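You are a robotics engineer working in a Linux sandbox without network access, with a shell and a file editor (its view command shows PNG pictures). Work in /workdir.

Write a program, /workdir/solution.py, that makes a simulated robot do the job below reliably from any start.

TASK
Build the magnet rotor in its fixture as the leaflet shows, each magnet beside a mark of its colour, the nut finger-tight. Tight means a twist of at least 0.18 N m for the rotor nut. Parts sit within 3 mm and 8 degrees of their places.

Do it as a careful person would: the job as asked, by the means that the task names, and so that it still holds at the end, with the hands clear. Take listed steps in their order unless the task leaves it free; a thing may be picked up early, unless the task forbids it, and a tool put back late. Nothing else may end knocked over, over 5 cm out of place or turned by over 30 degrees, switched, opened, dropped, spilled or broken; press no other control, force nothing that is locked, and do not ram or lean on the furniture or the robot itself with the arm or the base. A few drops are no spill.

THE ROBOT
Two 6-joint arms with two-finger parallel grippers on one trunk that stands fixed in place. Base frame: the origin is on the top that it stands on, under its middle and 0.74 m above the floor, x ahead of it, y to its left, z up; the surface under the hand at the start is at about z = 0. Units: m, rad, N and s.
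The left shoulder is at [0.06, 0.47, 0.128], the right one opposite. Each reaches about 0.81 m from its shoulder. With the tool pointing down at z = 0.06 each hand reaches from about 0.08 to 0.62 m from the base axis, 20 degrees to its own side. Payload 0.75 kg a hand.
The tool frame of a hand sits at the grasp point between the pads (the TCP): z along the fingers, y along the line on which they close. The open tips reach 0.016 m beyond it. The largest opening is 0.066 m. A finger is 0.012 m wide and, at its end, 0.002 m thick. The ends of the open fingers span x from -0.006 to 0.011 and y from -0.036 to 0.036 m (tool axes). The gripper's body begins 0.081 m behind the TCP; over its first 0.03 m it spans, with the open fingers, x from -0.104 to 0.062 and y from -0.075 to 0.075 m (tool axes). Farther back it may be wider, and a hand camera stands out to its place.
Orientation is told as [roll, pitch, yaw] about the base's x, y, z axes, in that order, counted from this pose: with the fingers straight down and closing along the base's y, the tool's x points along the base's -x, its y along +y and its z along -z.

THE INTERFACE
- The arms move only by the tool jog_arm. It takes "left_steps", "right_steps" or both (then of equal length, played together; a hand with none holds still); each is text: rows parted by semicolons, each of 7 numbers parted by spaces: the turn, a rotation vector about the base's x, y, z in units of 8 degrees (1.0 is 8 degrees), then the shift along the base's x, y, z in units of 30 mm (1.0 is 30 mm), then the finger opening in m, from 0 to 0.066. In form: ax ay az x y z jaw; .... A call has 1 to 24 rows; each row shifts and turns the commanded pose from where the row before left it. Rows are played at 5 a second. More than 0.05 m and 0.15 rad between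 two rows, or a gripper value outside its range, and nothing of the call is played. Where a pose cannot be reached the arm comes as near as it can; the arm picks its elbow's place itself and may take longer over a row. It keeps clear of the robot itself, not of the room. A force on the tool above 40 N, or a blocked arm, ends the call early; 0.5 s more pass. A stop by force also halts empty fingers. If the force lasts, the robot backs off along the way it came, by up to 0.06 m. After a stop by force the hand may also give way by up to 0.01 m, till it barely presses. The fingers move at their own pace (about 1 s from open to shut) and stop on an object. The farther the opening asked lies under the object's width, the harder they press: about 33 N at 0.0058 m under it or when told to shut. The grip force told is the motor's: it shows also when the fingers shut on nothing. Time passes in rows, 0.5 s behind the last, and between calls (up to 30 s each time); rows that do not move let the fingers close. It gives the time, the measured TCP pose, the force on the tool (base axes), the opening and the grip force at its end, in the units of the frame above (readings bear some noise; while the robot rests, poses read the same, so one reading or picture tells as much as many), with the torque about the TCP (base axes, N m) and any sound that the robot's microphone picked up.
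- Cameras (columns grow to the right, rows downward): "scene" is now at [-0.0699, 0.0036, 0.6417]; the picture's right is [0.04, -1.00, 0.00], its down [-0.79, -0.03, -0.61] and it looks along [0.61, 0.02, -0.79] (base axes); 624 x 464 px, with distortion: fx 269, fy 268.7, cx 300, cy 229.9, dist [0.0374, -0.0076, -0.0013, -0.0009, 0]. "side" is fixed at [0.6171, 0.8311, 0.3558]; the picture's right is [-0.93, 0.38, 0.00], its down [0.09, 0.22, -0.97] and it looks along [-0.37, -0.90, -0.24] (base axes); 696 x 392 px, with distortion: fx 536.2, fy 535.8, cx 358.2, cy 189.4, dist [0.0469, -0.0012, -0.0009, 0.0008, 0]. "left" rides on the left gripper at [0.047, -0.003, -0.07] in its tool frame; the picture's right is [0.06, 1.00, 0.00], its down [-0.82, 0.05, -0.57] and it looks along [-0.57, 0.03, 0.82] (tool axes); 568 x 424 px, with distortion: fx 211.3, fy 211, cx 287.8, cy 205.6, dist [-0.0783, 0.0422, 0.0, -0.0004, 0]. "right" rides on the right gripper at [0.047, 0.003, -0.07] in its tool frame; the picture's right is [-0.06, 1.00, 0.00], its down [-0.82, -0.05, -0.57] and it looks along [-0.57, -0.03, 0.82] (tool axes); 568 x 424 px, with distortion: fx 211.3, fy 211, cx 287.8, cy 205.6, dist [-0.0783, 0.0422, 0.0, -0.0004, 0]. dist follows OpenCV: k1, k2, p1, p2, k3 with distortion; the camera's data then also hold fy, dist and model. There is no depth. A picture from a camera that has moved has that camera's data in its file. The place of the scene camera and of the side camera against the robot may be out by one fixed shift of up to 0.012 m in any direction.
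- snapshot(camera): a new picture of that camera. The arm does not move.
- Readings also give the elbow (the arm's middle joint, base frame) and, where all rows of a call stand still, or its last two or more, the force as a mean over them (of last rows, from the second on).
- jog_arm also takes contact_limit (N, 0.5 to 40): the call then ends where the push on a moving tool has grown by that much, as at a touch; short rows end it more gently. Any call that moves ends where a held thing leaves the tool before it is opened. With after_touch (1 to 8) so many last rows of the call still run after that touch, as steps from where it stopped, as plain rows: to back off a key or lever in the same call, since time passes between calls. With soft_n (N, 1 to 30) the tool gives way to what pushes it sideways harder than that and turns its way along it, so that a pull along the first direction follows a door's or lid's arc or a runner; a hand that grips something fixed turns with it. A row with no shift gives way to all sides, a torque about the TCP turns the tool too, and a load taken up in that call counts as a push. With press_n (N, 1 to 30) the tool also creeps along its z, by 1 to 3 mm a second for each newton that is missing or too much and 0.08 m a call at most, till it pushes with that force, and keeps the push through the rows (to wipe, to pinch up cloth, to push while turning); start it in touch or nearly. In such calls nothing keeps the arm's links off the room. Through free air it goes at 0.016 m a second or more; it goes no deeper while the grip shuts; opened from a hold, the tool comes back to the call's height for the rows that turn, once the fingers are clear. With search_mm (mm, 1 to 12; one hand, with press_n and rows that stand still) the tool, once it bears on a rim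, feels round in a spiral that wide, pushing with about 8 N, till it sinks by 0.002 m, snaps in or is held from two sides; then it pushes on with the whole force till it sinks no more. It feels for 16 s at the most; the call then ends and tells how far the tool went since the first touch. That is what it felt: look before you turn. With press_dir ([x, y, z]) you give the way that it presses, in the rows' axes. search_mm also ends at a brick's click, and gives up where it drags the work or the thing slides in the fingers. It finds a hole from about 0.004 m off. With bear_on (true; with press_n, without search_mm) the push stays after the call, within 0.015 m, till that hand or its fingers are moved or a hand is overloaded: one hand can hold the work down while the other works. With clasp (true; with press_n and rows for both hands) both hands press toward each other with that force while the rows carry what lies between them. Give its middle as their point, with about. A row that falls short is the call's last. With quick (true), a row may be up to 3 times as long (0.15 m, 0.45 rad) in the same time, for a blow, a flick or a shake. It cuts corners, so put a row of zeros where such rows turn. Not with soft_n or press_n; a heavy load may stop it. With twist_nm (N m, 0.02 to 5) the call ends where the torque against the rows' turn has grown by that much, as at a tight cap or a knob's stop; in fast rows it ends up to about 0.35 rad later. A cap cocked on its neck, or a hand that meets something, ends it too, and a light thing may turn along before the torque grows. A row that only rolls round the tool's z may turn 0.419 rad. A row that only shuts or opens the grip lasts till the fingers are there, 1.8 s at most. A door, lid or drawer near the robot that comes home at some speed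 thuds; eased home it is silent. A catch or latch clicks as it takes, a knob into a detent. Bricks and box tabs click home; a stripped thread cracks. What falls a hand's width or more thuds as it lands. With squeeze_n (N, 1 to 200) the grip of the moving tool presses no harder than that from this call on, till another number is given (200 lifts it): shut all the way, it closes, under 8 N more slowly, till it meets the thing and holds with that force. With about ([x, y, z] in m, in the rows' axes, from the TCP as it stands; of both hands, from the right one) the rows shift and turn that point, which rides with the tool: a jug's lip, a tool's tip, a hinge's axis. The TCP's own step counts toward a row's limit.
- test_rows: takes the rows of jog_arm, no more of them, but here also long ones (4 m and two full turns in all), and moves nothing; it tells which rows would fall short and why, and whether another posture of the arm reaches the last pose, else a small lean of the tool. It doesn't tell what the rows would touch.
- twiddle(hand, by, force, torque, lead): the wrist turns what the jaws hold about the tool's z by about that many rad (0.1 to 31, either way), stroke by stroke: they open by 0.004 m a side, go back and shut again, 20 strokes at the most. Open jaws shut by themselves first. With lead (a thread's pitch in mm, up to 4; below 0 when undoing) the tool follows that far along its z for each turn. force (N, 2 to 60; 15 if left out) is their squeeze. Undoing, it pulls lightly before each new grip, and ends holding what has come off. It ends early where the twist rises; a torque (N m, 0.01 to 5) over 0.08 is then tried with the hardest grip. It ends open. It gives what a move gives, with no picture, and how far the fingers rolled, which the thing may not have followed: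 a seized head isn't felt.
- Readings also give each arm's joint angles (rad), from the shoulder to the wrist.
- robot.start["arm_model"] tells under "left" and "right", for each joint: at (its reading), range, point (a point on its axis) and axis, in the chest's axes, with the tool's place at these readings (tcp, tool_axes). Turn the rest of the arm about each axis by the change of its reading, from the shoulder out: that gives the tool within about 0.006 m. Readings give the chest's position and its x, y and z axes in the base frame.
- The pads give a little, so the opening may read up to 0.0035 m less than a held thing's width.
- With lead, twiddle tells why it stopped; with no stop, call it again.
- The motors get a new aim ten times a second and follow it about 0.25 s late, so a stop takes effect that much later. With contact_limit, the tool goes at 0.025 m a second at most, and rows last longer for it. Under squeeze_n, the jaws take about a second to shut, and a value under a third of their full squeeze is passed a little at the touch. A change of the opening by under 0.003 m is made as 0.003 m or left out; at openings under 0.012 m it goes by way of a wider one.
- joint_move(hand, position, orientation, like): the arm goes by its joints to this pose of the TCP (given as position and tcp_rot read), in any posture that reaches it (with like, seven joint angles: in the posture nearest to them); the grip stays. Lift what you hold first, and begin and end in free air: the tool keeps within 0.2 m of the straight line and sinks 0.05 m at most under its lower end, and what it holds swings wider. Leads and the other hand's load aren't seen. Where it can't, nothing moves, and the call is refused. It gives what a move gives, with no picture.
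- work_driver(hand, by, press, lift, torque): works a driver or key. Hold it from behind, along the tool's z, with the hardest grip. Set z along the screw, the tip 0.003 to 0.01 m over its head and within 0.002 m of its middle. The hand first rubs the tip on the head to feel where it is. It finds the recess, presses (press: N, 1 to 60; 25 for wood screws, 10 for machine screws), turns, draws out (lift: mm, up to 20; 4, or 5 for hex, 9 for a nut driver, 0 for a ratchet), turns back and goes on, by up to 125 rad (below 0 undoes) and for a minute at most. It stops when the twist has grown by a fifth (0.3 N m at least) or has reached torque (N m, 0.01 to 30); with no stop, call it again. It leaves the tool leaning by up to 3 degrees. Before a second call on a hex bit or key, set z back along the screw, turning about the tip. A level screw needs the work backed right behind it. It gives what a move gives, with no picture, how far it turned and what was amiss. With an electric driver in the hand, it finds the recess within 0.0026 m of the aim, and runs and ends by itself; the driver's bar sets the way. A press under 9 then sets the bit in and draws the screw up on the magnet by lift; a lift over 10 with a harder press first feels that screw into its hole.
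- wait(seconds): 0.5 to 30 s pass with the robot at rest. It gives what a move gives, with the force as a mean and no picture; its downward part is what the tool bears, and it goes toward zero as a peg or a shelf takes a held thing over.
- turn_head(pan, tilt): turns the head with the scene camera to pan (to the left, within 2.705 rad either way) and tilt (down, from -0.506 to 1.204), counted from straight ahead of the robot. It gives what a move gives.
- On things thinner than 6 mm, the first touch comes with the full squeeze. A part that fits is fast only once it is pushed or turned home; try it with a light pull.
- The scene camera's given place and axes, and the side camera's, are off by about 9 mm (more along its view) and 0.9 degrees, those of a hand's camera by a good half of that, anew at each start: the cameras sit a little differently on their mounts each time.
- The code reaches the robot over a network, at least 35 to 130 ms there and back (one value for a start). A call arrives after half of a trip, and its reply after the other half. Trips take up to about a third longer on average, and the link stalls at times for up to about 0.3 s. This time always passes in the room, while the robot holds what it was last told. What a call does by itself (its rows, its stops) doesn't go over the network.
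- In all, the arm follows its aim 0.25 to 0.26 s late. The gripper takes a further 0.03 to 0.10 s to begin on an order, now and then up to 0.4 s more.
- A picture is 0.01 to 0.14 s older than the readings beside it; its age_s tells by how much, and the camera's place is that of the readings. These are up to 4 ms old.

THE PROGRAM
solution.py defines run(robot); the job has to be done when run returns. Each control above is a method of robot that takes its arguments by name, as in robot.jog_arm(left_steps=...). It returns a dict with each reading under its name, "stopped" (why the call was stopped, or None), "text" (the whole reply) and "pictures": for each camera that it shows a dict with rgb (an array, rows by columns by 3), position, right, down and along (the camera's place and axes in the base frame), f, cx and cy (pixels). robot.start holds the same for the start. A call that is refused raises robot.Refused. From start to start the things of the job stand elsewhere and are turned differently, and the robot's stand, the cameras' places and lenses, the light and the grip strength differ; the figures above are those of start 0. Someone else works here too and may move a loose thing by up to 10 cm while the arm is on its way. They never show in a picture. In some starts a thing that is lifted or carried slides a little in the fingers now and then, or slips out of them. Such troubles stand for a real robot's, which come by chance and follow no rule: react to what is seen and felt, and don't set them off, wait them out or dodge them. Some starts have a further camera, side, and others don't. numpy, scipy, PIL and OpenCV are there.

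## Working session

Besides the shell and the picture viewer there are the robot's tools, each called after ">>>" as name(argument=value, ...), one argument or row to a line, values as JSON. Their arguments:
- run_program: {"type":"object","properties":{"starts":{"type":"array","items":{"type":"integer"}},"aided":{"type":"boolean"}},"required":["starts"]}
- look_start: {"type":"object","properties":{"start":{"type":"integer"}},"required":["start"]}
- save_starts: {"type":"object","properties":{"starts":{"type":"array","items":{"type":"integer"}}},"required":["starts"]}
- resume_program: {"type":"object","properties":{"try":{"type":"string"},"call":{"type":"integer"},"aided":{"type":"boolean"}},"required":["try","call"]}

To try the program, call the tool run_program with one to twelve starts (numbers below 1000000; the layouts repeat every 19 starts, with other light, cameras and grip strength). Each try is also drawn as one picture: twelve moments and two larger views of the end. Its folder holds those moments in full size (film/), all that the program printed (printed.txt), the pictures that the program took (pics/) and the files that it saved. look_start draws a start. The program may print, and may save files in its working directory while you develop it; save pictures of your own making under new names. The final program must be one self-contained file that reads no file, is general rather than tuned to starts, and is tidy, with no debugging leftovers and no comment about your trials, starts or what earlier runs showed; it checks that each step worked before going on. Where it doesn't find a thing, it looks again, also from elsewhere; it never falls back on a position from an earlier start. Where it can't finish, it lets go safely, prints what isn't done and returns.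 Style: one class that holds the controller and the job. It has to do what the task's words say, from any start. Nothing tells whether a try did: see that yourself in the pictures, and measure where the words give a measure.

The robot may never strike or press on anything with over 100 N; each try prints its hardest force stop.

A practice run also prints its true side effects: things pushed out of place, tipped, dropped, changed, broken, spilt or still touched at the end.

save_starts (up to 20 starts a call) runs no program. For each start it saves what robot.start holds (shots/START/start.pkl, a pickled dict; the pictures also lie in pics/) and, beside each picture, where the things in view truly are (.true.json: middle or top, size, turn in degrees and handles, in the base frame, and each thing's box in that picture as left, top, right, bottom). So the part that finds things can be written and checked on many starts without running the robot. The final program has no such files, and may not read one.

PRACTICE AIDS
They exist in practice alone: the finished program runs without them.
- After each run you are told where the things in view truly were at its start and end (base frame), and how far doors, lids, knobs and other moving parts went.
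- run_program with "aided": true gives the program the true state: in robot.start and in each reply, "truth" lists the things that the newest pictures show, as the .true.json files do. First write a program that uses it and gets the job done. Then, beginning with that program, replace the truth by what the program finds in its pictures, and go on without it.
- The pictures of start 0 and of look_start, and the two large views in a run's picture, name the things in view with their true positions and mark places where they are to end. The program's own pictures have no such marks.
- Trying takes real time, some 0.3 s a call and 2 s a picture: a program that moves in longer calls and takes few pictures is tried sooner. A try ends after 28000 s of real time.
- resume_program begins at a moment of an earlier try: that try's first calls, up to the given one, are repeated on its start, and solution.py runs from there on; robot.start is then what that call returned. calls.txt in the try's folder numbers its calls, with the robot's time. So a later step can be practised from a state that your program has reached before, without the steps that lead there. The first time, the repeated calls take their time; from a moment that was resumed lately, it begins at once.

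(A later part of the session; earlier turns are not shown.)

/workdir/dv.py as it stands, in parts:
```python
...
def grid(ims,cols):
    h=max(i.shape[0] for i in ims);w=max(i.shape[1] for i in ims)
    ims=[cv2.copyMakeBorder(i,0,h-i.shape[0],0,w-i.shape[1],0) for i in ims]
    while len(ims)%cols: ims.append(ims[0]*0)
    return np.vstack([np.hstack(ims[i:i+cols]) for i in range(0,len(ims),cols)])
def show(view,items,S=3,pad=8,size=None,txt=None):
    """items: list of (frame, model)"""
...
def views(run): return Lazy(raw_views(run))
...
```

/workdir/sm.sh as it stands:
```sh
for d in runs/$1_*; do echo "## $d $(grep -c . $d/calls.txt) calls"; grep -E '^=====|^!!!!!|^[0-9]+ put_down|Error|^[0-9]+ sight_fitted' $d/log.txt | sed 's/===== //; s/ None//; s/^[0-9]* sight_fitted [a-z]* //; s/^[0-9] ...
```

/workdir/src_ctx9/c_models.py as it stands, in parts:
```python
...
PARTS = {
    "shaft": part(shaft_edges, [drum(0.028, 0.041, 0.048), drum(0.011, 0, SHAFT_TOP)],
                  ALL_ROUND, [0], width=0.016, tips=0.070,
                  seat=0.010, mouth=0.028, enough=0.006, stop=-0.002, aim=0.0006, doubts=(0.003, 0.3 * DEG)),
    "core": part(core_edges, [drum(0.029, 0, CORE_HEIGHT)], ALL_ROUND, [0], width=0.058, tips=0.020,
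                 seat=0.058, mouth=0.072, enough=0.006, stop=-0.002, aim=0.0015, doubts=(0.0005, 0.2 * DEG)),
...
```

>>> run_program(
  starts=[88,89,90,91,92,93,94,95,96,97,98,99],
  aided=true,
)

```text
start 88: the program ran to its end; ended at 1496 s after 1048 calls; force stops 0; side effects: none; picture: runs/046_start88/film.png
truly, at the start (base frame, m): collared shaft middle [0.401, 0.202, 0.06], turned 57.0 degrees; rotor core middle [0.111, 0.323, 0.02], turned -139.0 degrees; red magnet middle [0.249, -0.116, 0.026], turned -90.0 degrees; blue magnet middle [0.301, -0.116, 0.026], turned -90.0 degrees; red magnet middle [0.249, -0.16, 0.026], turned -90.0 degrees; blue magnet middle [0.301, -0.16, 0.026], turned -90.0 degrees; red magnet middle [0.249, -0.204, 0.026], turned -90.0 degrees; blue magnet middle [0.301, -0.204, 0.026], turned -90.0 degrees; balance ring middle [0.13, 0.154, 0.005], turned 129.0 degrees; rotor nut middle [0.409, 0.023, 0.006], turned -75.0 degrees; leaflet middle [0.587, 0.118, 0.133], turned -97.0 degrees
truly, at the end (base frame, m): collared shaft middle [0.31, 0.05, 0.07], turned -91.0 degrees; rotor core middle [0.31, 0.05, 0.078], turned -90.0 degrees; red magnet middle [0.321, 0.068, 0.078], turned 60.0 degrees; blue magnet middle [0.331, 0.05, 0.078], turned 0.0 degrees; red magnet middle [0.289, 0.05, 0.078], turned 180.0 degrees; blue magnet middle [0.3, 0.068, 0.078], turned 120.0 degrees; red magnet middle [0.321, 0.032, 0.078], turned -60.0 degrees; blue magnet middle [0.299, 0.032, 0.078], turned 60.0 degrees; balance ring middle [0.31, 0.05, 0.103], turned 157.0 degrees; rotor nut middle [0.31, 0.05, 0.113], turned 38.0 degrees
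Trouble: the nut is no longer where it was
The rotor is built and its nut is tight.

start 89: the program ran to its end; ended at 947 s after 704 calls; force stops 0; side effects: none; picture: runs/046_start89/film.png
truly, at the start (base frame, m): collared shaft middle [0.124, -0.077, 0.06], turned 140.0 degrees; rotor core middle [0.16, 0.09, 0.02], turned 33.0 degrees; red magnet middle [0.149, -0.166, 0.026], turned -90.0 degrees; blue magnet middle [0.201, -0.166, 0.026], turned -90.0 degrees; red magnet middle [0.149, -0.21, 0.026], turned -90.0 degrees; blue magnet middle [0.201, -0.21, 0.026], turned -90.0 degrees; red magnet middle [0.149, -0.254, 0.026], turned -90.0 degrees; blue magnet middle [0.201, -0.254, 0.026], turned -90.0 degrees; balance ring middle [0.251, 0.236, 0.005], turned -158.0 degrees; rotor nut middle [0.25, -0.12, 0.006], turned 9.0 degrees; leaflet middle [0.5, -0.051, 0.133], turned -83.0 degrees
truly, at the end (base frame, m): collared shaft middle [0.21, 0.0, 0.07], turned -91.0 degrees; rotor core middle [0.21, 0.0, 0.078], turned -92.0 degrees; red magnet middle [0.221, 0.018, 0.078], turned 59.0 degrees; blue magnet middle [0.231, -0.001, 0.078], turned -1.0 degrees; red magnet middle [0.189, 0.0, 0.078], turned -1.0 degrees; blue magnet middle [0.2, 0.018, 0.078], turned -62.0 degrees; red magnet middle [0.22, -0.019, 0.078], turned -62.0 degrees; blue magnet middle [0.199, -0.018, 0.078], turned 58.0 degrees; balance ring middle [0.21, -0.001, 0.103], turned -177.0 degrees; rotor nut middle [0.21, 0.0, 0.113], turned -4.0 degrees
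Trouble: the ring is no longer where it was
The rotor is built and its nut is tight.

start 90: the program ran to its end; ended at 1462 s after 1108 calls; force stops 0; side effects: none; picture: runs/046_start90/film.png
truly, at the start (base frame, m): collared shaft middle [0.344, 0.337, 0.06], turned 136.0 degrees; rotor core middle [0.177, 0.276, 0.02], turned 164.0 degrees; red magnet middle [0.199, -0.066, 0.026], turned -90.0 degrees; blue magnet middle [0.251, -0.066, 0.026], turned -90.0 degrees; red magnet middle [0.199, -0.11, 0.026], turned -90.0 degrees; blue magnet middle [0.251, -0.11, 0.026], turned -90.0 degrees; red magnet middle [0.199, -0.154, 0.026], turned -90.0 degrees; blue magnet middle [0.251, -0.154, 0.026], turned -90.0 degrees; balance ring middle [0.348, 0.12, 0.005], turned -126.0 degrees; rotor nut middle [0.348, 0.0, 0.006], turned 177.0 degrees; leaflet middle [0.6, 0.104, 0.133], turned -85.0 degrees
truly, at the end (base frame, m): collared shaft middle [0.26, 0.1, 0.07], turned -90.0 degrees; rotor core middle [0.26, 0.099, 0.078], turned -90.0 degrees; red magnet middle [0.271, 0.118, 0.078], turned -120.0 degrees; blue magnet middle [0.281, 0.1, 0.078], turned -180.0 degrees; red magnet middle [0.239, 0.099, 0.078], turned -180.0 degrees; blue magnet middle [0.25, 0.117, 0.078], turned 120.0 degrees; red magnet middle [0.271, 0.081, 0.078], turned 121.0 degrees; blue magnet middle [0.25, 0.081, 0.078], turned -120.0 degrees; balance ring middle [0.26, 0.099, 0.103], turned -84.0 degrees; rotor nut middle [0.26, 0.1, 0.113], turned 173.0 degrees
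Trouble: the ring is not where it seemed to be
Trouble: the left arm was stopped: it came too near the robot's body
The rotor is built and its nut is tight.

start 91: the program ran to its end; ended at 775 s after 580 calls; force stops 7, the hardest at 54 N; side effects: none; picture: runs/046_start91/film.png
truly, at the start (base frame, m): collared shaft middle [0.155, 0.312, 0.06], turned -47.0 degrees; rotor core middle [0.241, 0.138, 0.02], turned -38.0 degrees; red magnet middle [0.049, -0.116, 0.026], turned -90.0 degrees; blue magnet middle [0.101, -0.116, 0.026], turned -90.0 degrees; red magnet middle [0.049, -0.16, 0.026], turned -90.0 degrees; blue magnet middle [0.101, -0.16, 0.026], turned -90.0 degrees; red magnet middle [0.049, -0.204, 0.026], turned -90.0 degrees; blue magnet middle [0.101, -0.204, 0.026], turned -90.0 degrees; balance ring middle [0.263, 0.343, 0.005], turned -169.0 degrees; rotor nut middle [0.175, 0.032, 0.006], turned -121.0 degrees; leaflet middle [0.439, 0.072, 0.133], turned -99.0 degrees
truly, at the end (base frame, m): collared shaft middle [0.11, 0.05, 0.07], turned -90.0 degrees; rotor core middle [0.11, 0.05, 0.078], turned -90.0 degrees; red magnet middle [0.121, 0.068, 0.078], turned -120.0 degrees; blue magnet middle [0.247, -0.007, 0.009], turned 120.0 degrees; red magnet middle [0.089, 0.05, 0.078], turned 180.0 degrees; blue magnet middle [0.101, -0.16, 0.026], turned -90.0 degrees; red magnet middle [0.121, 0.032, 0.078], turned 120.0 degrees; blue magnet middle [0.101, -0.204, 0.026], turned -90.0 degrees; balance ring middle [0.263, 0.343, 0.005], turned -169.0 degrees; rotor nut middle [0.175, 0.032, 0.006], turned -121.0 degrees; leaflet middle [0.439, 0.072, 0.133], turned -99.0 degrees
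Trouble: the right arm cannot reach [0.131 0.06  0.152]
Trouble: the blue is not where it seemed to be
Trouble: the fingers did not close on the blue
Trouble: the fingers did not close on the blue
Trouble: the fingers did not close on the blue
Trouble: the right arm was stopped: stopped in row 7 (right hand): the force on the tool passed its limit at 40 N (the readings are from after the stop); the commanded pose is now the measured one
Trouble: the right arm was stopped: stopped in row 2 (right hand): the force on the tool passed its limit at 43 N (the readings are from after the stop); the commanded pose is now the measured one
Trouble: the right arm was stopped: stopped in row 2 (right hand): the force on the tool passed its limit at 44 N (the readings are from after the stop); the commanded pose is now the measured one
Trouble: the right arm was stopped: stopped in row 3 (right hand): the force on the tool passed its limit at 44 N (the readings are from after the stop); the commanded pose is now the measured one
Trouble: the right arm was stopped: stopped in row 3 (right hand): the force on the tool passed its limit at 45 N (the readings are from after the stop); the commanded pose is now the measured one
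Trouble: the right arm was stopped: stopped in row 3 (right hand): the force on the tool passed its limit at 54 N (the readings are from after the stop); the commanded pose is now the measured one
Trouble: the right arm was stopped: stopped in row 3 (right hand): the force on the tool passed its limit at 43 N (the readings are from after the stop); the commanded pose is now the measured one
Not done: fitting the blue magnet, blue magnet, blue magnet, ring, nut.

start 92: the program ran to its end; ended at 1098 s after 852 calls; force stops 0; side effects: none; picture: runs/046_start92/film.png
truly, at the start (base frame, m): collared shaft middle [0.17, 0.04, 0.06], turned 102.0 degrees; rotor core middle [0.364, 0.017, 0.02], turned -31.0 degrees; red magnet middle [0.199, -0.266, 0.026], turned -90.0 degrees; blue magnet middle [0.251, -0.266, 0.026], turned -90.0 degrees; red magnet middle [0.199, -0.31, 0.026], turned -90.0 degrees; blue magnet middle [0.251, -0.31, 0.026], turned -90.0 degrees; red magnet middle [0.199, -0.354, 0.026], turned -90.0 degrees; blue magnet middle [0.251, -0.354, 0.026], turned -90.0 degrees; balance ring middle [0.318, 0.17, 0.005], turned -35.0 degrees; rotor nut middle [0.265, -0.227, 0.006], turned -27.0 degrees
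truly, at the end (base frame, m): collared shaft middle [0.26, -0.1, 0.07], turned -91.0 degrees; rotor core middle [0.26, -0.1, 0.078], turned -90.0 degrees; red magnet middle [0.27, -0.082, 0.078], turned 60.0 degrees; blue magnet middle [0.281, -0.1, 0.078], turned 0.0 degrees; red magnet middle [0.239, -0.101, 0.078], turned 0.0 degrees; blue magnet middle [0.249, -0.082, 0.078], turned -60.0 degrees; red magnet middle [0.27, -0.119, 0.078], turned -61.0 degrees; blue magnet middle [0.25, -0.119, 0.078], turned -120.0 degrees; balance ring middle [0.26, -0.101, 0.103], turned -54.0 degrees; rotor nut middle [0.26, -0.1, 0.113], turned 97.0 degrees
Trouble: the right arm was stopped: stopped in row 6 (right hand): the held thing left the tool; the commanded pose is now the measured one
The rotor is built and its nut is tight.

start 93: the program ran to its end; ended at 1066 s after 840 calls; force stops 0; side effects: none; picture: runs/046_start93/film.png
truly, at the start (base frame, m): collared shaft middle [0.232, 0.233, 0.06], turned 118.0 degrees; rotor core middle [0.133, 0.32, 0.02], turned -144.0 degrees; red magnet middle [0.099, -0.216, 0.026], turned -90.0 degrees; blue magnet middle [0.151, -0.216, 0.026], turned -90.0 degrees; red magnet middle [0.099, -0.26, 0.026], turned -90.0 degrees; blue magnet middle [0.151, -0.26, 0.026], turned -90.0 degrees; red magnet middle [0.099, -0.304, 0.026], turned -90.0 degrees; blue magnet middle [0.151, -0.304, 0.026], turned -90.0 degrees; balance ring middle [0.071, 0.125, 0.005], turned 120.0 degrees; rotor nut middle [0.211, -0.309, 0.006], turned 39.0 degrees; leaflet middle [0.403, -0.104, 0.133], turned -79.0 degrees
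truly, at the end (base frame, m): collared shaft middle [0.16, -0.05, 0.07], turned -90.0 degrees; rotor core middle [0.16, -0.05, 0.078], turned -90.0 degrees; red magnet middle [0.17, -0.032, 0.078], turned 60.0 degrees; blue magnet middle [0.181, -0.05, 0.078], turned 0.0 degrees; red magnet middle [0.139, -0.051, 0.078], turned 0.0 degrees; blue magnet middle [0.149, -0.032, 0.078], turned -60.0 degrees; red magnet middle [0.171, -0.068, 0.078], turned -60.0 degrees; blue magnet middle [0.15, -0.068, 0.078], turned 61.0 degrees; balance ring middle [0.16, -0.05, 0.103], turned -82.0 degrees; rotor nut middle [0.16, -0.05, 0.113], turned 118.0 degrees; leaflet middle [0.403, -0.104, 0.133], turned -79.0 degrees
Trouble: the left arm was stopped: stopped in row 4 (left hand): the held thing left the tool; the commanded pose is now the measured one
Trouble: the right arm was stopped: stopped in row 5 (right hand): the held thing left the tool; the commanded pose is now the measured one
Trouble: the ring is no longer where it was
Trouble: the left arm was stopped: stopped in row 2 (left hand): the held thing left the tool; the commanded pose is now the measured one
The rotor is built and its nut is tight.

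start 94: the program ran to its end; ended at 1116 s after 835 calls; force stops 0; side effects: none; picture: runs/046_start94/film.png
truly, at the start (base frame, m): collared shaft middle [0.157, -0.073, 0.06], turned -120.0 degrees; rotor core middle [0.366, 0.09, 0.02], turned -171.0 degrees; red magnet middle [0.249, -0.166, 0.026], turned -90.0 degrees; blue magnet middle [0.301, -0.166, 0.026], turned -90.0 degrees; red magnet middle [0.249, -0.21, 0.026], turned -90.0 degrees; blue magnet middle [0.301, -0.21, 0.026], turned -90.0 degrees; red magnet middle [0.249, -0.254, 0.026], turned -90.0 degrees; blue magnet middle [0.301, -0.254, 0.026], turned -90.0 degrees; balance ring middle [0.142, 0.13, 0.005], turned -5.0 degrees; rotor nut middle [0.323, -0.083, 0.006], turned -165.0 degrees; leaflet middle [0.651, -0.119, 0.133], turned -91.0 degrees
truly, at the end (base frame, m): collared shaft middle [0.31, 0.0, 0.07], turned -90.0 degrees; rotor core middle [0.31, -0.001, 0.078], turned -90.0 degrees; red magnet middle [0.321, 0.018, 0.078], turned -120.0 degrees; blue magnet middle [0.331, -0.001, 0.078], turned -180.0 degrees; red magnet middle [0.289, -0.001, 0.078], turned 0.0 degrees; blue magnet middle [0.3, 0.017, 0.078], turned -60.0 degrees; red magnet middle [0.321, -0.019, 0.078], turned -60.0 degrees; blue magnet middle [0.3, -0.019, 0.078], turned 60.0 degrees; balance ring middle [0.31, 0.0, 0.103], turned -165.0 degrees; rotor nut middle [0.31, 0.0, 0.113], turned -76.0 degrees
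The rotor is built and its nut is tight.

start 95: the program ran to its end; ended at 1127 s after 851 calls; force stops 0; side effects: none; picture: runs/046_start95/film.png
truly, at the start (base frame, m): collared shaft middle [0.295, -0.2, 0.06], turned -121.0 degrees; rotor core middle [0.263, 0.075, 0.02], turned -37.0 degrees; red magnet middle [0.149, -0.266, 0.026], turned -90.0 degrees; blue magnet middle [0.201, -0.266, 0.026], turned -90.0 degrees; red magnet middle [0.149, -0.31, 0.026], turned -90.0 degrees; blue magnet middle [0.201, -0.31, 0.026], turned -90.0 degrees; red magnet middle [0.149, -0.354, 0.026], turned -90.0 degrees; blue magnet middle [0.201, -0.354, 0.026], turned -90.0 degrees; balance ring middle [0.292, 0.217, 0.005], turned 112.0 degrees; rotor nut middle [0.202, -0.195, 0.006], turned -6.0 degrees; leaflet middle [0.533, -0.206, 0.133], turned -105.0 degrees
truly, at the end (base frame, m): collared shaft middle [0.21, -0.1, 0.07], turned -90.0 degrees; rotor core middle [0.21, -0.1, 0.078], turned -89.0 degrees; red magnet middle [0.22, -0.082, 0.078], turned 61.0 degrees; blue magnet middle [0.231, -0.1, 0.078], turned 0.0 degrees; red magnet middle [0.189, -0.1, 0.078], turned 1.0 degrees; blue magnet middle [0.199, -0.082, 0.078], turned -59.0 degrees; red magnet middle [0.221, -0.118, 0.078], turned -59.0 degrees; blue magnet middle [0.199, -0.118, 0.078], turned 61.0 degrees; balance ring middle [0.21, -0.1, 0.103], turned 113.0 degrees; rotor nut middle [0.21, -0.1, 0.112], turned 110.0 degrees; leaflet middle [0.533, -0.206, 0.133], turned -105.0 degrees
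The rotor is built and its nut is tight.

start 96: the program ran to its end; ended at 419 s after 345 calls; force stops 11, the hardest at 54 N; side effects: none; picture: runs/046_start96/film.png
truly, at the start (base frame, m): collared shaft middle [0.179, 0.198, 0.066], turned -153.0 degrees; rotor core middle [-0.075, 0.245, 0.02], turned 172.0 degrees; red magnet middle [0.099, -0.116, 0.026], turned -90.0 degrees; blue magnet middle [0.151, -0.116, 0.026], turned -90.0 degrees; red magnet middle [0.099, -0.16, 0.026], turned -90.0 degrees; blue magnet middle [0.151, -0.16, 0.026], turned -90.0 degrees; red magnet middle [0.099, -0.204, 0.026], turned -90.0 degrees; blue magnet middle [0.151, -0.204, 0.026], turned -90.0 degrees; balance ring middle [0.29, 0.099, 0.005], turned -122.0 degrees; rotor nut middle [0.109, -0.056, 0.006], turned -108.0 degrees; leaflet middle [0.501, -0.052, 0.133], turned -99.0 degrees
truly, at the end (base frame, m): collared shaft middle [0.16, 0.05, 0.07], turned -90.0 degrees; rotor core middle [0.16, 0.05, 0.078], turned -89.0 degrees; red magnet middle [0.171, 0.068, 0.078], turned -120.0 degrees; blue magnet middle [0.142, -0.135, 0.009], turned 87.0 degrees; red magnet middle [0.139, 0.05, 0.078], turned 0.0 degrees; blue magnet middle [0.151, -0.159, 0.026], turned -90.0 degrees; red magnet middle [0.171, 0.032, 0.078], turned -60.0 degrees; blue magnet middle [0.151, -0.204, 0.026], turned -90.0 degrees; balance ring middle [0.29, 0.099, 0.005], turned -122.0 degrees; rotor nut middle [0.109, -0.056, 0.006], turned -108.0 degrees
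arm was stopped: stopped in row 10 (left hand): the held thing left the tool; the commanded pose is now the measured one
Trouble: the right arm was stopped: stopped in row 6 (right hand): the held thing left the tool; the commanded pose is now the measured one
Trouble: the right arm was stopped: stopped in row 4 (right hand): the force on the tool passed its limit at 44 N (the readings are from after the stop); the commanded pose is now the measured one
Trouble: the right arm was stopped: stopped in row 2 (right hand): the force on the tool passed its limit at 43 N (the readings are from after the stop); the commanded pose is now the measured one
Trouble: the right arm was stopped: stopped in row 2 (right hand): the force on the tool passed its limit at 42 N (the readings are from after the stop); the commanded pose is now the measured one
Trouble: the right arm was stopped: stopped in row 3 (right hand): the force on the tool passed its limit at 46 N (the readings are from after the stop); the commanded pose is now the measured one
Trouble: the right arm was stopped: stopped in row 3 (right hand): the force on the tool passed its limit at 48 N (the readings are from after the stop); the commanded pose is now the measured one
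Trouble: the right arm was stopped: stopped in row 3 (right hand): the force on the tool passed its limit at 46 N (the readings are from after the stop); the commanded pose is now the measured one
Trouble: the right arm was stopped: stopped in row 3 (right hand): the force on the tool passed its limit at 54 N (the readings are from after the stop); the commanded pose is now the measured one
Trouble: the right arm was stopped: stopped in row 2 (right hand): the force on the tool passed its limit at 48 N (the readings are from after the stop); the commanded pose is now the measured one
Trouble: the right arm was stopped: stopped in row 2 (right hand): the force on the tool passed its limit at 44 N (the readings are from after the stop); the commanded pose is now the measured one
Trouble: the right arm was stopped: stopped in row 3 (right hand): the force on the tool passed its limit at 46 N (the readings are from after the stop); the commanded pose is now the measured one
Trouble: the right arm was stopped: stopped in row 2 (right hand): the force on the tool passed its limit at 52 N (the readings are from after the stop); the commanded pose is now the measured one
Not done: fitting the blue magnet, blue magnet, blue magnet, ring, nut.

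start 97: the program ran to its end; ended at 1048 s after 847 calls; force stops 0; side effects: none; picture: runs/046_start97/film.png
truly, at the start (base frame, m): collared shaft middle [0.227, 0.152, 0.06], turned 60.0 degrees; rotor core middle [0.243, 0.244, 0.02], turned -19.0 degrees; red magnet middle [0.049, -0.166, 0.026], turned -90.0 degrees; blue magnet middle [0.101, -0.166, 0.026], turned -90.0 degrees; red magnet middle [0.049, -0.21, 0.026], turned -90.0 degrees; blue magnet middle [0.101, -0.21, 0.026], turned -90.0 degrees; red magnet middle [0.049, -0.254, 0.026], turned -90.0 degrees; blue magnet middle [0.101, -0.254, 0.026], turned -90.0 degrees; balance ring middle [0.252, -0.007, 0.005], turned -12.0 degrees; rotor nut middle [0.227, -0.234, 0.006], turned -161.0 degrees; leaflet middle [0.44, -0.059, 0.133], turned -82.0 degrees
truly, at the end (base frame, m): collared shaft middle [0.11, 0.0, 0.07], turned -92.0 degrees; rotor core middle [0.11, 0.0, 0.078], turned -92.0 degrees; red magnet middle [0.121, 0.018, 0.078], turned 58.0 degrees; blue magnet middle [0.131, -0.001, 0.078], turned -2.0 degrees; red magnet middle [0.089, 0.001, 0.078], turned 178.0 degrees; blue magnet middle [0.1, 0.019, 0.078], turned -62.0 degrees; red magnet middle [0.12, -0.018, 0.078], turned 118.0 degrees; blue magnet middle [0.099, -0.018, 0.078], turned -122.0 degrees; balance ring middle [0.11, 0.0, 0.103], turned -32.0 degrees; rotor nut middle [0.11, 0.0, 0.113], turned 153.0 degrees; leaflet middle [0.44, -0.059, 0.133], turned -82.0 degrees
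Trouble: the right arm was stopped: stopped in row 2 (right hand): the held thing left the tool; the commanded pose is now the measured one
The rotor is built and its nut is tight.

start 98: the program ran to its end; ended at 361 s after 245 calls; force stops 1, the hardest at 40 N; side effects: none; picture: runs/046_start98/film.png
truly, at the start (base frame, m): collared shaft middle [0.278, 0.014, 0.06], turned -176.0 degrees; rotor core middle [0.345, 0.145, 0.02], turned -2.0 degrees; red magnet middle [0.149, -0.066, 0.026], turned -90.0 degrees; blue magnet middle [0.201, -0.066, 0.026], turned -90.0 degrees; red magnet middle [0.149, -0.11, 0.026], turned -90.0 degrees; blue magnet middle [0.201, -0.11, 0.026], turned -90.0 degrees; red magnet middle [0.149, -0.154, 0.026], turned -90.0 degrees; blue magnet middle [0.201, -0.154, 0.026], turned -90.0 degrees; balance ring middle [0.324, 0.336, 0.005], turned 130.0 degrees; rotor nut middle [0.345, -0.031, 0.006], turned -144.0 degrees; leaflet middle [0.535, 0.112, 0.133], turned -95.0 degrees
truly, at the end (base frame, m): collared shaft middle [0.21, 0.1, 0.07], turned -92.0 degrees; rotor core middle [0.361, 0.113, 0.029], turned 11.0 degrees; red magnet middle [0.149, -0.066, 0.026], turned -90.0 degrees; blue magnet middle [0.201, -0.066, 0.026], turned -90.0 degrees; red magnet middle [0.149, -0.11, 0.026], turned -90.0 degrees; blue magnet middle [0.201, -0.11, 0.026], turned -90.0 degrees; red magnet middle [0.149, -0.154, 0.026], turned -90.0 degrees; blue magnet middle [0.201, -0.154, 0.026], turned -90.0 degrees; balance ring middle [0.324, 0.336, 0.005], turned 130.0 degrees; rotor nut middle [0.345, -0.031, 0.006], turned -144.0 degrees; leaflet middle [0.535, 0.112, 0.133], turned -95.0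 degrees
Trouble: the left arm was stopped: stopped in row 10 (left hand): the held thing left the tool; the commanded pose is now the measured one
Trouble: the core is not where it seemed to be
Trouble: the core is not where it seemed to be
Trouble: the core is not where it seemed to be
Trouble: the core is not where it seemed to be
Trouble: the core is not where it seemed to be
Trouble: the core is not where it seemed to be
Trouble: the right arm was stopped: it came too near the robot's body
Trouble: the left arm was stopped: stopped in row 5 (left hand): the force on the tool passed its limit at 40 N (the readings are from after the stop); the commanded pose is now the measured one
Trouble: the core is not where it seemed to be
Trouble: the right arm was stopped: it came too near the robot's body
Trouble: it found no way there; nothing moved
Not done: fitting the core, red magnet, red magnet, red magnet, blue magnet, blue magnet, blue magnet, ring, nut.

start 99: the program ran to its end; ended at 1168 s after 861 calls; force stops 0; side effects: none; picture: runs/046_start99/film.png
truly, at the start (base frame, m): collared shaft middle [0.433, 0.143, 0.06], turned -127.0 degrees; rotor core middle [0.311, 0.261, 0.02], turned 79.0 degrees; red magnet middle [0.249, -0.216, 0.026], turned -90.0 degrees; blue magnet middle [0.301, -0.216, 0.026], turned -90.0 degrees; red magnet middle [0.249, -0.26, 0.026], turned -90.0 degrees; blue magnet middle [0.301, -0.26, 0.026], turned -90.0 degrees; red magnet middle [0.249, -0.304, 0.026], turned -90.0 degrees; blue magnet middle [0.301, -0.304, 0.026], turned -90.0 degrees; balance ring middle [0.414, -0.017, 0.005], turned 2.0 degrees; rotor nut middle [0.378, -0.237, 0.006], turned -126.0 degrees; leaflet middle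 [0.608, 0.058, 0.133], turned -89.0 degrees
truly, at the end (base frame, m): collared shaft middle [0.31, -0.05, 0.07], turned -90.0 degrees; rotor core middle [0.31, -0.05, 0.078], turned -91.0 degrees; red magnet middle [0.321, -0.032, 0.078], turned 59.0 degrees; blue magnet middle [0.332, -0.051, 0.078], turned -1.0 degrees; red magnet middle [0.289, -0.05, 0.078], turned -1.0 degrees; blue magnet middle [0.3, -0.032, 0.078], turned -61.0 degrees; red magnet middle [0.321, -0.069, 0.078], turned -61.0 degrees; blue magnet middle [0.3, -0.068, 0.078], turned -121.0 degrees; balance ring middle [0.31, -0.051, 0.103], turned -17.0 degrees; rotor nut middle [0.31, -0.05, 0.112], turned -82.0 degrees
The rotor is built and its nut is tight.
```

```bash
cd /workdir; sed -n '/===== blue 0/,$p' runs/046_start91/log.txt | cut -c1-330 | head -75
```

```text
===== blue 0 [10]
470 plan_pick blue right direct=True lean 0
474 travel miss [-1.8 -0.4  6.9]
474 sight #78 r tray_edges q0.89 [ 2.2 -9.  -0.7] [ 1.2 -1.1  0.7]
476 travel miss [ 1.5 -0.   5.2]
479 sight #79 r magnet_edgesblue0.016 q0.91 [ 0.5 -0.2 -3.7] [-1.2 -0.   0.2]
481 sight #80 r magnet_edgesblue0.016 q0.97 [  7.6  -5.1 -15.1] [-4.   0.2 -0.8]
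483 sink None (-1.0,0.1,16.2|5) (-1.0,0.2,11.8|4) (-1.0,-0.7,6.9|4) F4 e1.97
488 sink None (-1.0,-0.7,6.9|4) (-1.0,0.3,5.6|4) (-1.0,0.6,4.3|4) (-0.2,0.5,1.8|4) (-0.3,-0.1,0.7|5) (-0.1,0.1,-0.6|4) F4 e1.99
491 held #81 blue q0.76 w3.8 [ 0.1 -0.1 -0.6] [ 0.  -0.9  0. ]
502 held #82 blue q0.00 w3.8 [29.7 -0.   8.3] [ -0. -45.  -0.]
502 sight #83 r core_edges3 q0.86 [-0.  -0.1  0. ] [-0.  -0.   0.8]
!!!!! the right arm cannot reach [0.131 0.06  0.152] ['fp2', 'advance', 'mount', 'glide', 'track']
===== blue 0 [11]
518 held #84 blue q0.00 w3.8 [-9.8  0.   1.8] [ 0. 12.  0.]
520 held #85 blue q0.44 w3.8 [ 0.3 -0.   2.3] [ 0.  -0.6  0. ]
532 sink blue (-0.2,-0.5,9.5|4) (-0.2,-0.3,6.7|4) (-0.5,-0.4,5.3|5) (-0.5,-0.6,3.7|3) (-0.3,-0.8,1.6|5) (-0.2,-1.1,-0.7|4) (0.2,-0.5,-1.7|3) (0.5,0.0,-2.1|6) (0.6,0.1,-2.2|7) (0.7,0.5,-2.2|9) (1.7,2.2,-2.2|12) F13 e1.78
538 put_down {'ring': array([270., 344.]), 'nut': array([182.,  38.]), 'blue': array([262.,   2.])}
538 plan_pick blue left direct=True lean 0
564 travel miss [-2.1  5.5 -2.8]
564 sight #86 l magnet_edgesblue q0.95 NONE [260.4  -6.2 -23. ] [   8.7   -9.2 -148.6]
!!!!! the blue is not where it seemed to be ['fp2', 'advance', 'fetch', 'pick_loose']
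===== blue 0 [12]
581 survey fixture[120  56] tray[  85 -159] stand[106 220] ring[270 344] nut[182  38] blue[238  -4]
581 plan_pick blue left direct=True lean 0
592 sight #87 l magnet_edgesblue q0.90 [ 0.2  0.  -0.7] [-0.1 -0.  -0.1]
592 plan_pick blue left direct=True lean 0
597 sight #88 l magnet_edgesblue q0.90 [ 0.2 -0.4  0.5] [-0.6 -0.2 -0.3]
597 plan_pick blue left direct=True lean 0
606 sight #89 l magnet_edgesblue0.0 q0.90 [ 12.2  -3.2 -25.9] [ 0.8  0.8 -0.5]
608 sight #90 l magnet_edgesblue0.0 q0.73 [ 5.9  1.1 -5.9] [1.7 4.4 1.1]
611 sink None (3.8,4.6,13.6|2) (2.6,1.4,12.1|1) (1.7,1.1,8.6|4) (-0.1,-0.1,5.8|1) F7 e1.24
615 sink None (-0.1,-0.1,5.8|1) (-0.5,0.5,5.2|4) (-0.4,0.2,3.6|4) (0.4,0.1,1.5|3) (0.5,-0.4,0.1|4) F5 e1.25
!!!!! the fingers did not close on the blue ['fp2', 'advance', 'fetch', 'pick_loose', 'grasp']
===== blue 0 [13]
637 survey fixture[120  56] tray[  85 -159] stand[106 220] ring[270 344] nut[182  38] blue[238  -4]
637 plan_pick blue left direct=True lean 0
648 sight #91 l magnet_edgesblue q0.93 [-0.   0.  -1.2] [-0.1  1.7 -0.4]
648 plan_pick blue left direct=True lean 0
654 sight #92 l magnet_edgesblue q0.90 [ 4.3  0.3 -8.9] [0.4 0.  0.5]
654 plan_pick blue left direct=True lean 0
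663 sight #93 l magnet_edgesblue0.0 q0.90 [  0.5   2.5 -24.2] [2.7 0.9 0.5]
664 sight #94 l magnet_edgesblue0.0 q0.75 [ 6.8  1.9 -7. ] [1.7 3.4 0.1]
667 sink None (5.9,5.3,14.6|4) (4.6,2.5,10.8|4) (1.7,0.7,8.5|3) F4 e1.25
671 sink None (1.7,0.7,8.5|3) (1.0,0.7,5.6|4) (0.5,0.3,4.1|4) (0.6,0.7,2.4|3) (0.2,0.6,0.1|2) F3 e1.26
!!!!! the fingers did not close on the blue ['fp2', 'advance', 'fetch', 'pick_loose', 'grasp']
===== blue 0 [14]
692 survey fixture[120  56] tray[  85 -159] stand[106 220] ring[270 344] nut[182  38] blue[238  -4]
692 plan_pick blue left direct=True lean 0
704 sight #95 l magnet_edgesblue q0.90 [-0.1  0.6 -5.5] [ 0.6 -0.2  0.1]
704 plan_pick blue left direct=True lean 0
709 sight #96 l magnet_edgesblue q0.93 [ 0.4  0.1 -5.7] [ 0.1  2.1 -0.5]
709 plan_pick blue left direct=True lean 0
717 sight #97 l magnet_edgesblue0.0 q0.92 [ 12.4   2.6 -27.2] [ 2.8 -1.  -0.7]
719 sight #98 l magnet_edgesblue0.0 q0.70 [ 6.5  1.9 -4.8] [1.7 3.7 0.8]
721 sink None (4.0,4.7,14.4|4) (4.4,3.9,9.2|3) (1.5,2.4,7.1|3) F6 e1.25
724 sink None (1.5,2.4,7.1|3) (0.5,1.9,4.6|0) (-1.5,1.7,1.9|1) (-1.0,0.5,-0.8|0) F12 e1.24
!!!!! the fingers did not close on the blue ['fp2', 'advance', 'fetch', 'pick_loose', 'grasp']
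===== blue 0 [15]
746 survey fixture[120  56] tray[  85 -159] stand[106 220] ring[270 344] nut[182  38] blue[ 570 -560]
746 plan_pick blue right direct=True lean 0
   TEXT 748.3 stops so far: 1, the hardest at 40 N | stopped in row 7 (right hand): the force on the tool passed its limit at 40 N (the readings are from after the stop); the commanded pose is now the measured one
!!!!! the right arm was stopped: stopped in row 7 (right hand): the force on the tool passed its limit at 40 N (the readings are from after the stop); the commanded pose is now the measured one ['fp2', 'advance', 'fetch', 'pick_loose', 'g', 'travel', 'glide', 'play']
===== blue 0 [16]
   TEXT 749.3 stops so far: 1, the hardest at 40 N
   TEXT 750.1 stops so far: 1, the hardest at 40 N
750 plan_pick blue right direct=True lean 0
   TEXT 751.1 stops so far: 2, the hardest at 43 N | stopped in row 2 (right hand): the force on the tool passed its limit at 43 N (the readings are from after the stop); the commanded pose is now the measured one
!!!!! the right arm was stopped: stopped in row 2 (right hand): the force on the tool passed its limit at 43 N (the readings are from after the stop); the commanded pose is now the measured one ['fp2', 'advance', 'fetch', 'pick_loose', 'g', 'travel', 'glide', 'play']
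===== blue 0 [17]
   TEXT 752.1 stops so far: 2, the hardest at 43 N
   TEXT 753.0 stops so far: 2, the hardest at 43 N
753 plan_pick blue right direct=True lean 0
   TEXT 754.0 stops so far: 3, the hardest at 44 N | stopped in row 2 (right hand): the force on the tool passed its limit at 44 N (the readings are from after the stop); the commanded pose is now the measured one
!!!!! the right arm was stopped: stopped in row 2 (right hand): the force on the tool passed its limit at 44 N (the readings are from after the stop); the commanded pose is now the measured one ['fp2', 'advance', 'fetch', 'pick_loose', 'g', 'travel', 'glide', 'play']
```

```bash
cd /workdir && sh sm.sh 046_start96 | cut -c1-700; sed -n '/===== blue 0/,$p' runs/046_start96/log.txt | cut -c1-300 | head -40; echo; sed -n '/===== core/,$p' runs/046_start98/log.txt | cut -c1-260 | head -60
```

```text
## runs/046_start96_*  calls

===== blue 0 [10]
337 plan_pick blue right direct=True lean 0
341 sight #58 r tray_edges q0.93 [ 1.2 -2.5 -0.4] [ 0.7 -0.1  0.4]
347 sight #59 r magnet_edgesblue0.016 q0.95 [ 2.4  0.1 -3.8] [-0.3  0.2 -0.8]
348 sight #60 r magnet_edgesblue0.016 q0.94 [ 3.1  0.6 -6.1] [0.1 0.1 1.4]
350 sink None (0.5,0.6,15.9|5) (0.2,0.0,12.3|4) (0.1,0.3,8.0|4) F5 e1.94
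354 sink None (0.1,0.3,8.0|4) (-0.3,-0.4,5.5|2) (-0.7,-1.1,3.9|3) (-0.8,-0.7,1.8|2) (-0.4,-0.1,-0.4|2) F3 e1.95
357 held #61 blue q0.94 w4.0 [ 0.  -0.3  0.1] [ 0.2 -0.8  0.1]
   TEXT 359.7 stopped in row 6 (right hand): the held thing left the tool; the commanded pose is now the measured one
!!!!! the right arm was stopped: stopped in row 6 (right hand): the held thing left the tool; the commanded pose is now the measured one ['fp2', 'advance', 'mount', 'g', 'travel', 'glide', 'play']
===== blue 0 [11]
374 survey fixture[162  46] tray[ 126 -165] stand[144 218] ring[288  96] nut[112 -60] blue[ 614 -560]
374 plan_pick blue right direct=False lean 17
   TEXT 379.0 stops so far: 1, the hardest at 44 N | stopped in row 4 (right hand): the force on the tool passed its limit at 44 N (the readings are from after the stop); the commanded pose is now the measured one
!!!!! the right arm was stopped: stopped in row 4 (right hand): the force on the tool passed its limit at 44 N (the readings are from after the stop); the commanded pose is now the measured one ['fp2', 'advance', 'fetch', 'pick_loose', 'g', 'travel', 'glide', 'play']
===== blue 0 [12]
   TEXT 379.9 stops so far: 1, the hardest at 44 N
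   TEXT 380.7 stops so far: 1, the hardest at 44 N
381 plan_pick blue right direct=False lean 17
   TEXT 382.0 stops so far: 2, the hardest at 44 N | stopped in row 2 (right hand): the force on the tool passed its limit at 43 N (the readings are from after the stop); the commanded pose is now the measured one
!!!!! the right arm was stopped: stopped in row 2 (right hand): the force on the tool passed its limit at 43 N (the readings are from after the stop); the commanded pose is now the measured one ['fp2', 'advance', 'fetch', 'pick_loose', 'g', 'travel', 'glide', 'play']
===== blue 0 [13]
   TEXT 382.9 stops so far: 2, the hardest at 44 N
   TEXT 383.7 stops so far: 2, the hardest at 44 N
384 plan_pick blue right direct=False lean 17
   TEXT 384.9 stops so far: 3, the hardest at 44 N | stopped in row 2 (right hand): the force on the tool passed its limit at 42 N (the readings are from after the stop); the commanded pose is now the measured one
!!!!! the right arm was stopped: stopped in row 2 (right hand): the force on the tool passed its limit at 42 N (the readings are from after the stop); the commanded pose is now the measured one ['fp2', 'advance', 'fetch', 'pick_loose', 'g', 'travel', 'glide', 'play']
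===== blue 0 [14]
   TEXT 385.9 stops so far: 3, the hardest at 44 N
   TEXT 386.7 stops so far: 3, the hardest at 44 N
387 plan_pick blue right direct=False lean 17
   TEXT 388.0 stops so far: 4, the hardest at 46 N | stopped in row 3 (right hand): the force on the tool passed its limit at 46 N (the readings are from after the stop); the commanded pose is now the measured one
!!!!! the right arm was stopped: stopped in row 3 (right hand): the force on the tool passed its limit at 46 N (the readings are from after the stop); the commanded pose is now the measured one ['fp2', 'advance', 'fetch', 'pick_loose', 'g', 'travel', 'glide', 'play']
===== blue 0 [15]
   TEXT 389.1 stops so far: 4, the hardest at 46 N
   TEXT 389.9 stops so far: 4, the hardest at 46 N
390 plan_pick blue right direct=False lean 17
   TEXT 391.1 stops so far: 5, the hardest at 48 N | stopped in row 3 (right hand): the force on the tool passed its limit at 48 N (the readings are from after the stop); the commanded pose is now the measured one
!!!!! the right arm was stopped: stopped in row 3 (right hand): the force on the tool passed its limit at 48 N (the readings are from after the stop); the commanded pose is now the measured one ['fp2', 'advance', 'fetch', 'pick_loose', 'g', 'travel', 'glide', 'play']
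===== blue 0 [16]

===== core None [2]
116 survey fixture[210  74] tray[ 168 -134] stand[194 240] core[334 114] ring[316 298] nut[338 -56]
116 plan_pick core left direct=True lean 0
123 sight #23 l core_edges q1.00 [ 3.6 -0.6  1.5] [-0.1 -0.1  1. ]
123 plan_pick core left direct=True lean 0
128 sight #24 l core_edges q1.00 [ 1.  -0.1  0. ] [0. 0. 0.]
130 sight #25 l core_edges q0.96 [-0.2  0.4  0. ] [-0.1  0.   0.1]
135 sink None (-0.3,0.2,26.1|4) (0.0,0.5,21.7|4) (0.0,0.2,17.4|4) (0.2,-0.0,13.1|4) (-0.1,0.4,9.9|4) (-0.3,0.8,6.9|4) F5 e1.68
139 sink None (-0.3,0.8,6.9|4) (-0.4,0.8,4.7|4) (0.1,0.1,3.4|4) (0.6,-0.1,1.6|4) (0.4,-0.0,-0.1|5) F5 e1.68
142 held #26 core q0.98 w57.3 [ 0.  -0.1  0.2] [-0.3  0.1 -0.2]
   TEXT 145.4 heard: thud | stopped in row 10 (left hand): the held thing left the tool; the commanded pose is now the measured one
!!!!! the left arm was stopped: stopped in row 10 (left hand): the held thing left the tool; the commanded pose is now the measured one ['fp2', 'advance', 'mount', 'g', 'travel', 'glide', 'play']
===== core None [3]
159 survey fixture[210  74] tray[ 168 -134] stand[194 240] core[352  86] ring[316 298] nut[338 -56]
159 plan_pick core left direct=True lean 0
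166 sight #27 l core_edges q0.15 NONE [365.7 156.7 -11.7] [-0.4 -0.7 98.9]
!!!!! the core is not where it seemed to be ['fp2', 'advance', 'fetch', 'pick_loose']
===== core None [4]
175 survey fixture[210  74] tray[ 168 -134] stand[194 240] core[426 558] ring[316 298] nut[338 -56]
175 plan_pick core left direct=True lean 0
182 sight #28 l core_edges q0.10 NONE [448.6 609.2  18.6] [  0.3   0.2 166.6]
!!!!! the core is not where it seemed to be ['fp2', 'advance', 'fetch', 'pick_loose']
===== core None [5]
191 survey fixture[210  74] tray[ 168 -134] stand[194 240] core[-96 464] ring[316 298] nut[338 -56]
191 plan_pick core left direct=False lean 17
204 sight #29 l core_edges q0.09 NONE [-100.4  493.8    7.7] [  -0.1   -0.1 -169.9]
!!!!! the core is not where it seemed to be ['fp2', 'advance', 'fetch', 'pick_loose']
===== core None [6]
216 survey fixture[210  74] tray[ 168 -134] stand[194 240] core[418 558] ring[316 298] nut[338 -56]
216 plan_pick core left direct=True lean 0
223 sight #30 l core_edges q0.13 NONE [466.  562.7  18.6] [  0.3  -0.1 170.4]
!!!!! the core is not where it seemed to be ['fp2', 'advance', 'fetch', 'pick_loose']
===== core None [7]
232 survey fixture[210  74] tray[ 168 -134] stand[194 240] core[446 552] ring[316 298] nut[338 -56]
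232 plan_pick core left direct=True lean 0
239 sight #31 l core_edges q0.11 NONE [491.6 563.3   4.4] [ -2.5   0.4 160.5]
!!!!! the core is not where it seemed to be ['fp2', 'advance', 'fetch', 'pick_loose']
===== core None [8]
249 survey fixture[210  74] tray[ 168 -134] stand[194 240] core[  2 -54] ring[326 304] nut[346 -56]
249 plan_pick core right direct=False lean 32
   jump [-0.1  0.2  0.4 -2.7  0.1  0.3] now [-0.1  0.2  0.4 -2.7  0.1  0.3] [216.  96.]
258 sight #32 r rotor_edges1() q0.98 [ 6.1 21.7  0.4] [-0.   0.   0.3]
270 sight #33 r core_edges q0.25 NONE [-13.5 -12.6   3.8] [  0.1  -0.3 112.1]
!!!!! the core is not where it seemed to be ['fp2', 'advance', 'fetch', 'pick_loose']
===== core None [9]
290 survey fixture[210  74] tray[ 168 -134] stand[194 240] core[-22 -46] ring[316 298] nut[338 -56]
290 plan_pick core right direct=False lean 32
   TEXT 296.2 right hand out of reach, approached as far as the arm can: row 4 (row 4: the arm would meet the robot's body; short by 0.018 m and 0.0 rad)
!!!!! the right arm was stopped: it came too near the robot's body ['fp2', 'advance', 'fetch', 'pick_loose', 'g', 'travel', 'glide', 'play']
===== core None [10]
310 survey fixture[210  74] tray[ 168 -134] stand[194 240] core[480 558] ring[326 304] nut[346 -56]
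310 plan_pick core left direct=True lean 0
   TEXT 314.9 stops so far: 1, the hardest at 40 N | stopped in row 5 (left hand): the force on the tool passed its limit at 40 N (the readings are from after the stop); the commanded pose is now the measured one
!!!!! the left arm was stopped: stopped in row 5 (left hand): the force on the tool passed its limit at 40 N (the readings are from after the stop); the commanded pose is now the measured one ['fp2', 'advance', 'fetch', 'pick_loose', 'g', 'travel', 'glide', 'p
===== core None [11]
   TEXT 315.9 stops so far: 1, the hardest at 40 N
   TEXT 316.6 stops so far: 1, the hardest at 40 N
   TEXT 319.1 stops so far: 1, the hardest at 40 N
   TEXT 320.8 stops so far: 1, the hardest at 40 N
   TEXT 322.6 stops so far: 1, the hardest at 40 Ngrep: runs/046_start96_*/calls.txt: No such file or directory
grep: runs/046_start96_*/log.txt: No such file or directory
```

```bash
cd /workdir && cat > t50.py <<'E'
from dv import *
import sys
V=views(sys.argv[1]); ims=[]
for i in map(int,sys.argv[3:]):
    t,v,fr=V[i]; v.hidden=None
    ims.append(show(v,[(fr[0],PARTS[sys.argv[2]].edges)],4,45,420,f'{i} {t}'))
cv2.imwrite('v/a.png',grid(ims,3))
E
python t50.py 046_start91 blue 81 82 84 85 86 89
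```

```text
(no output)
```

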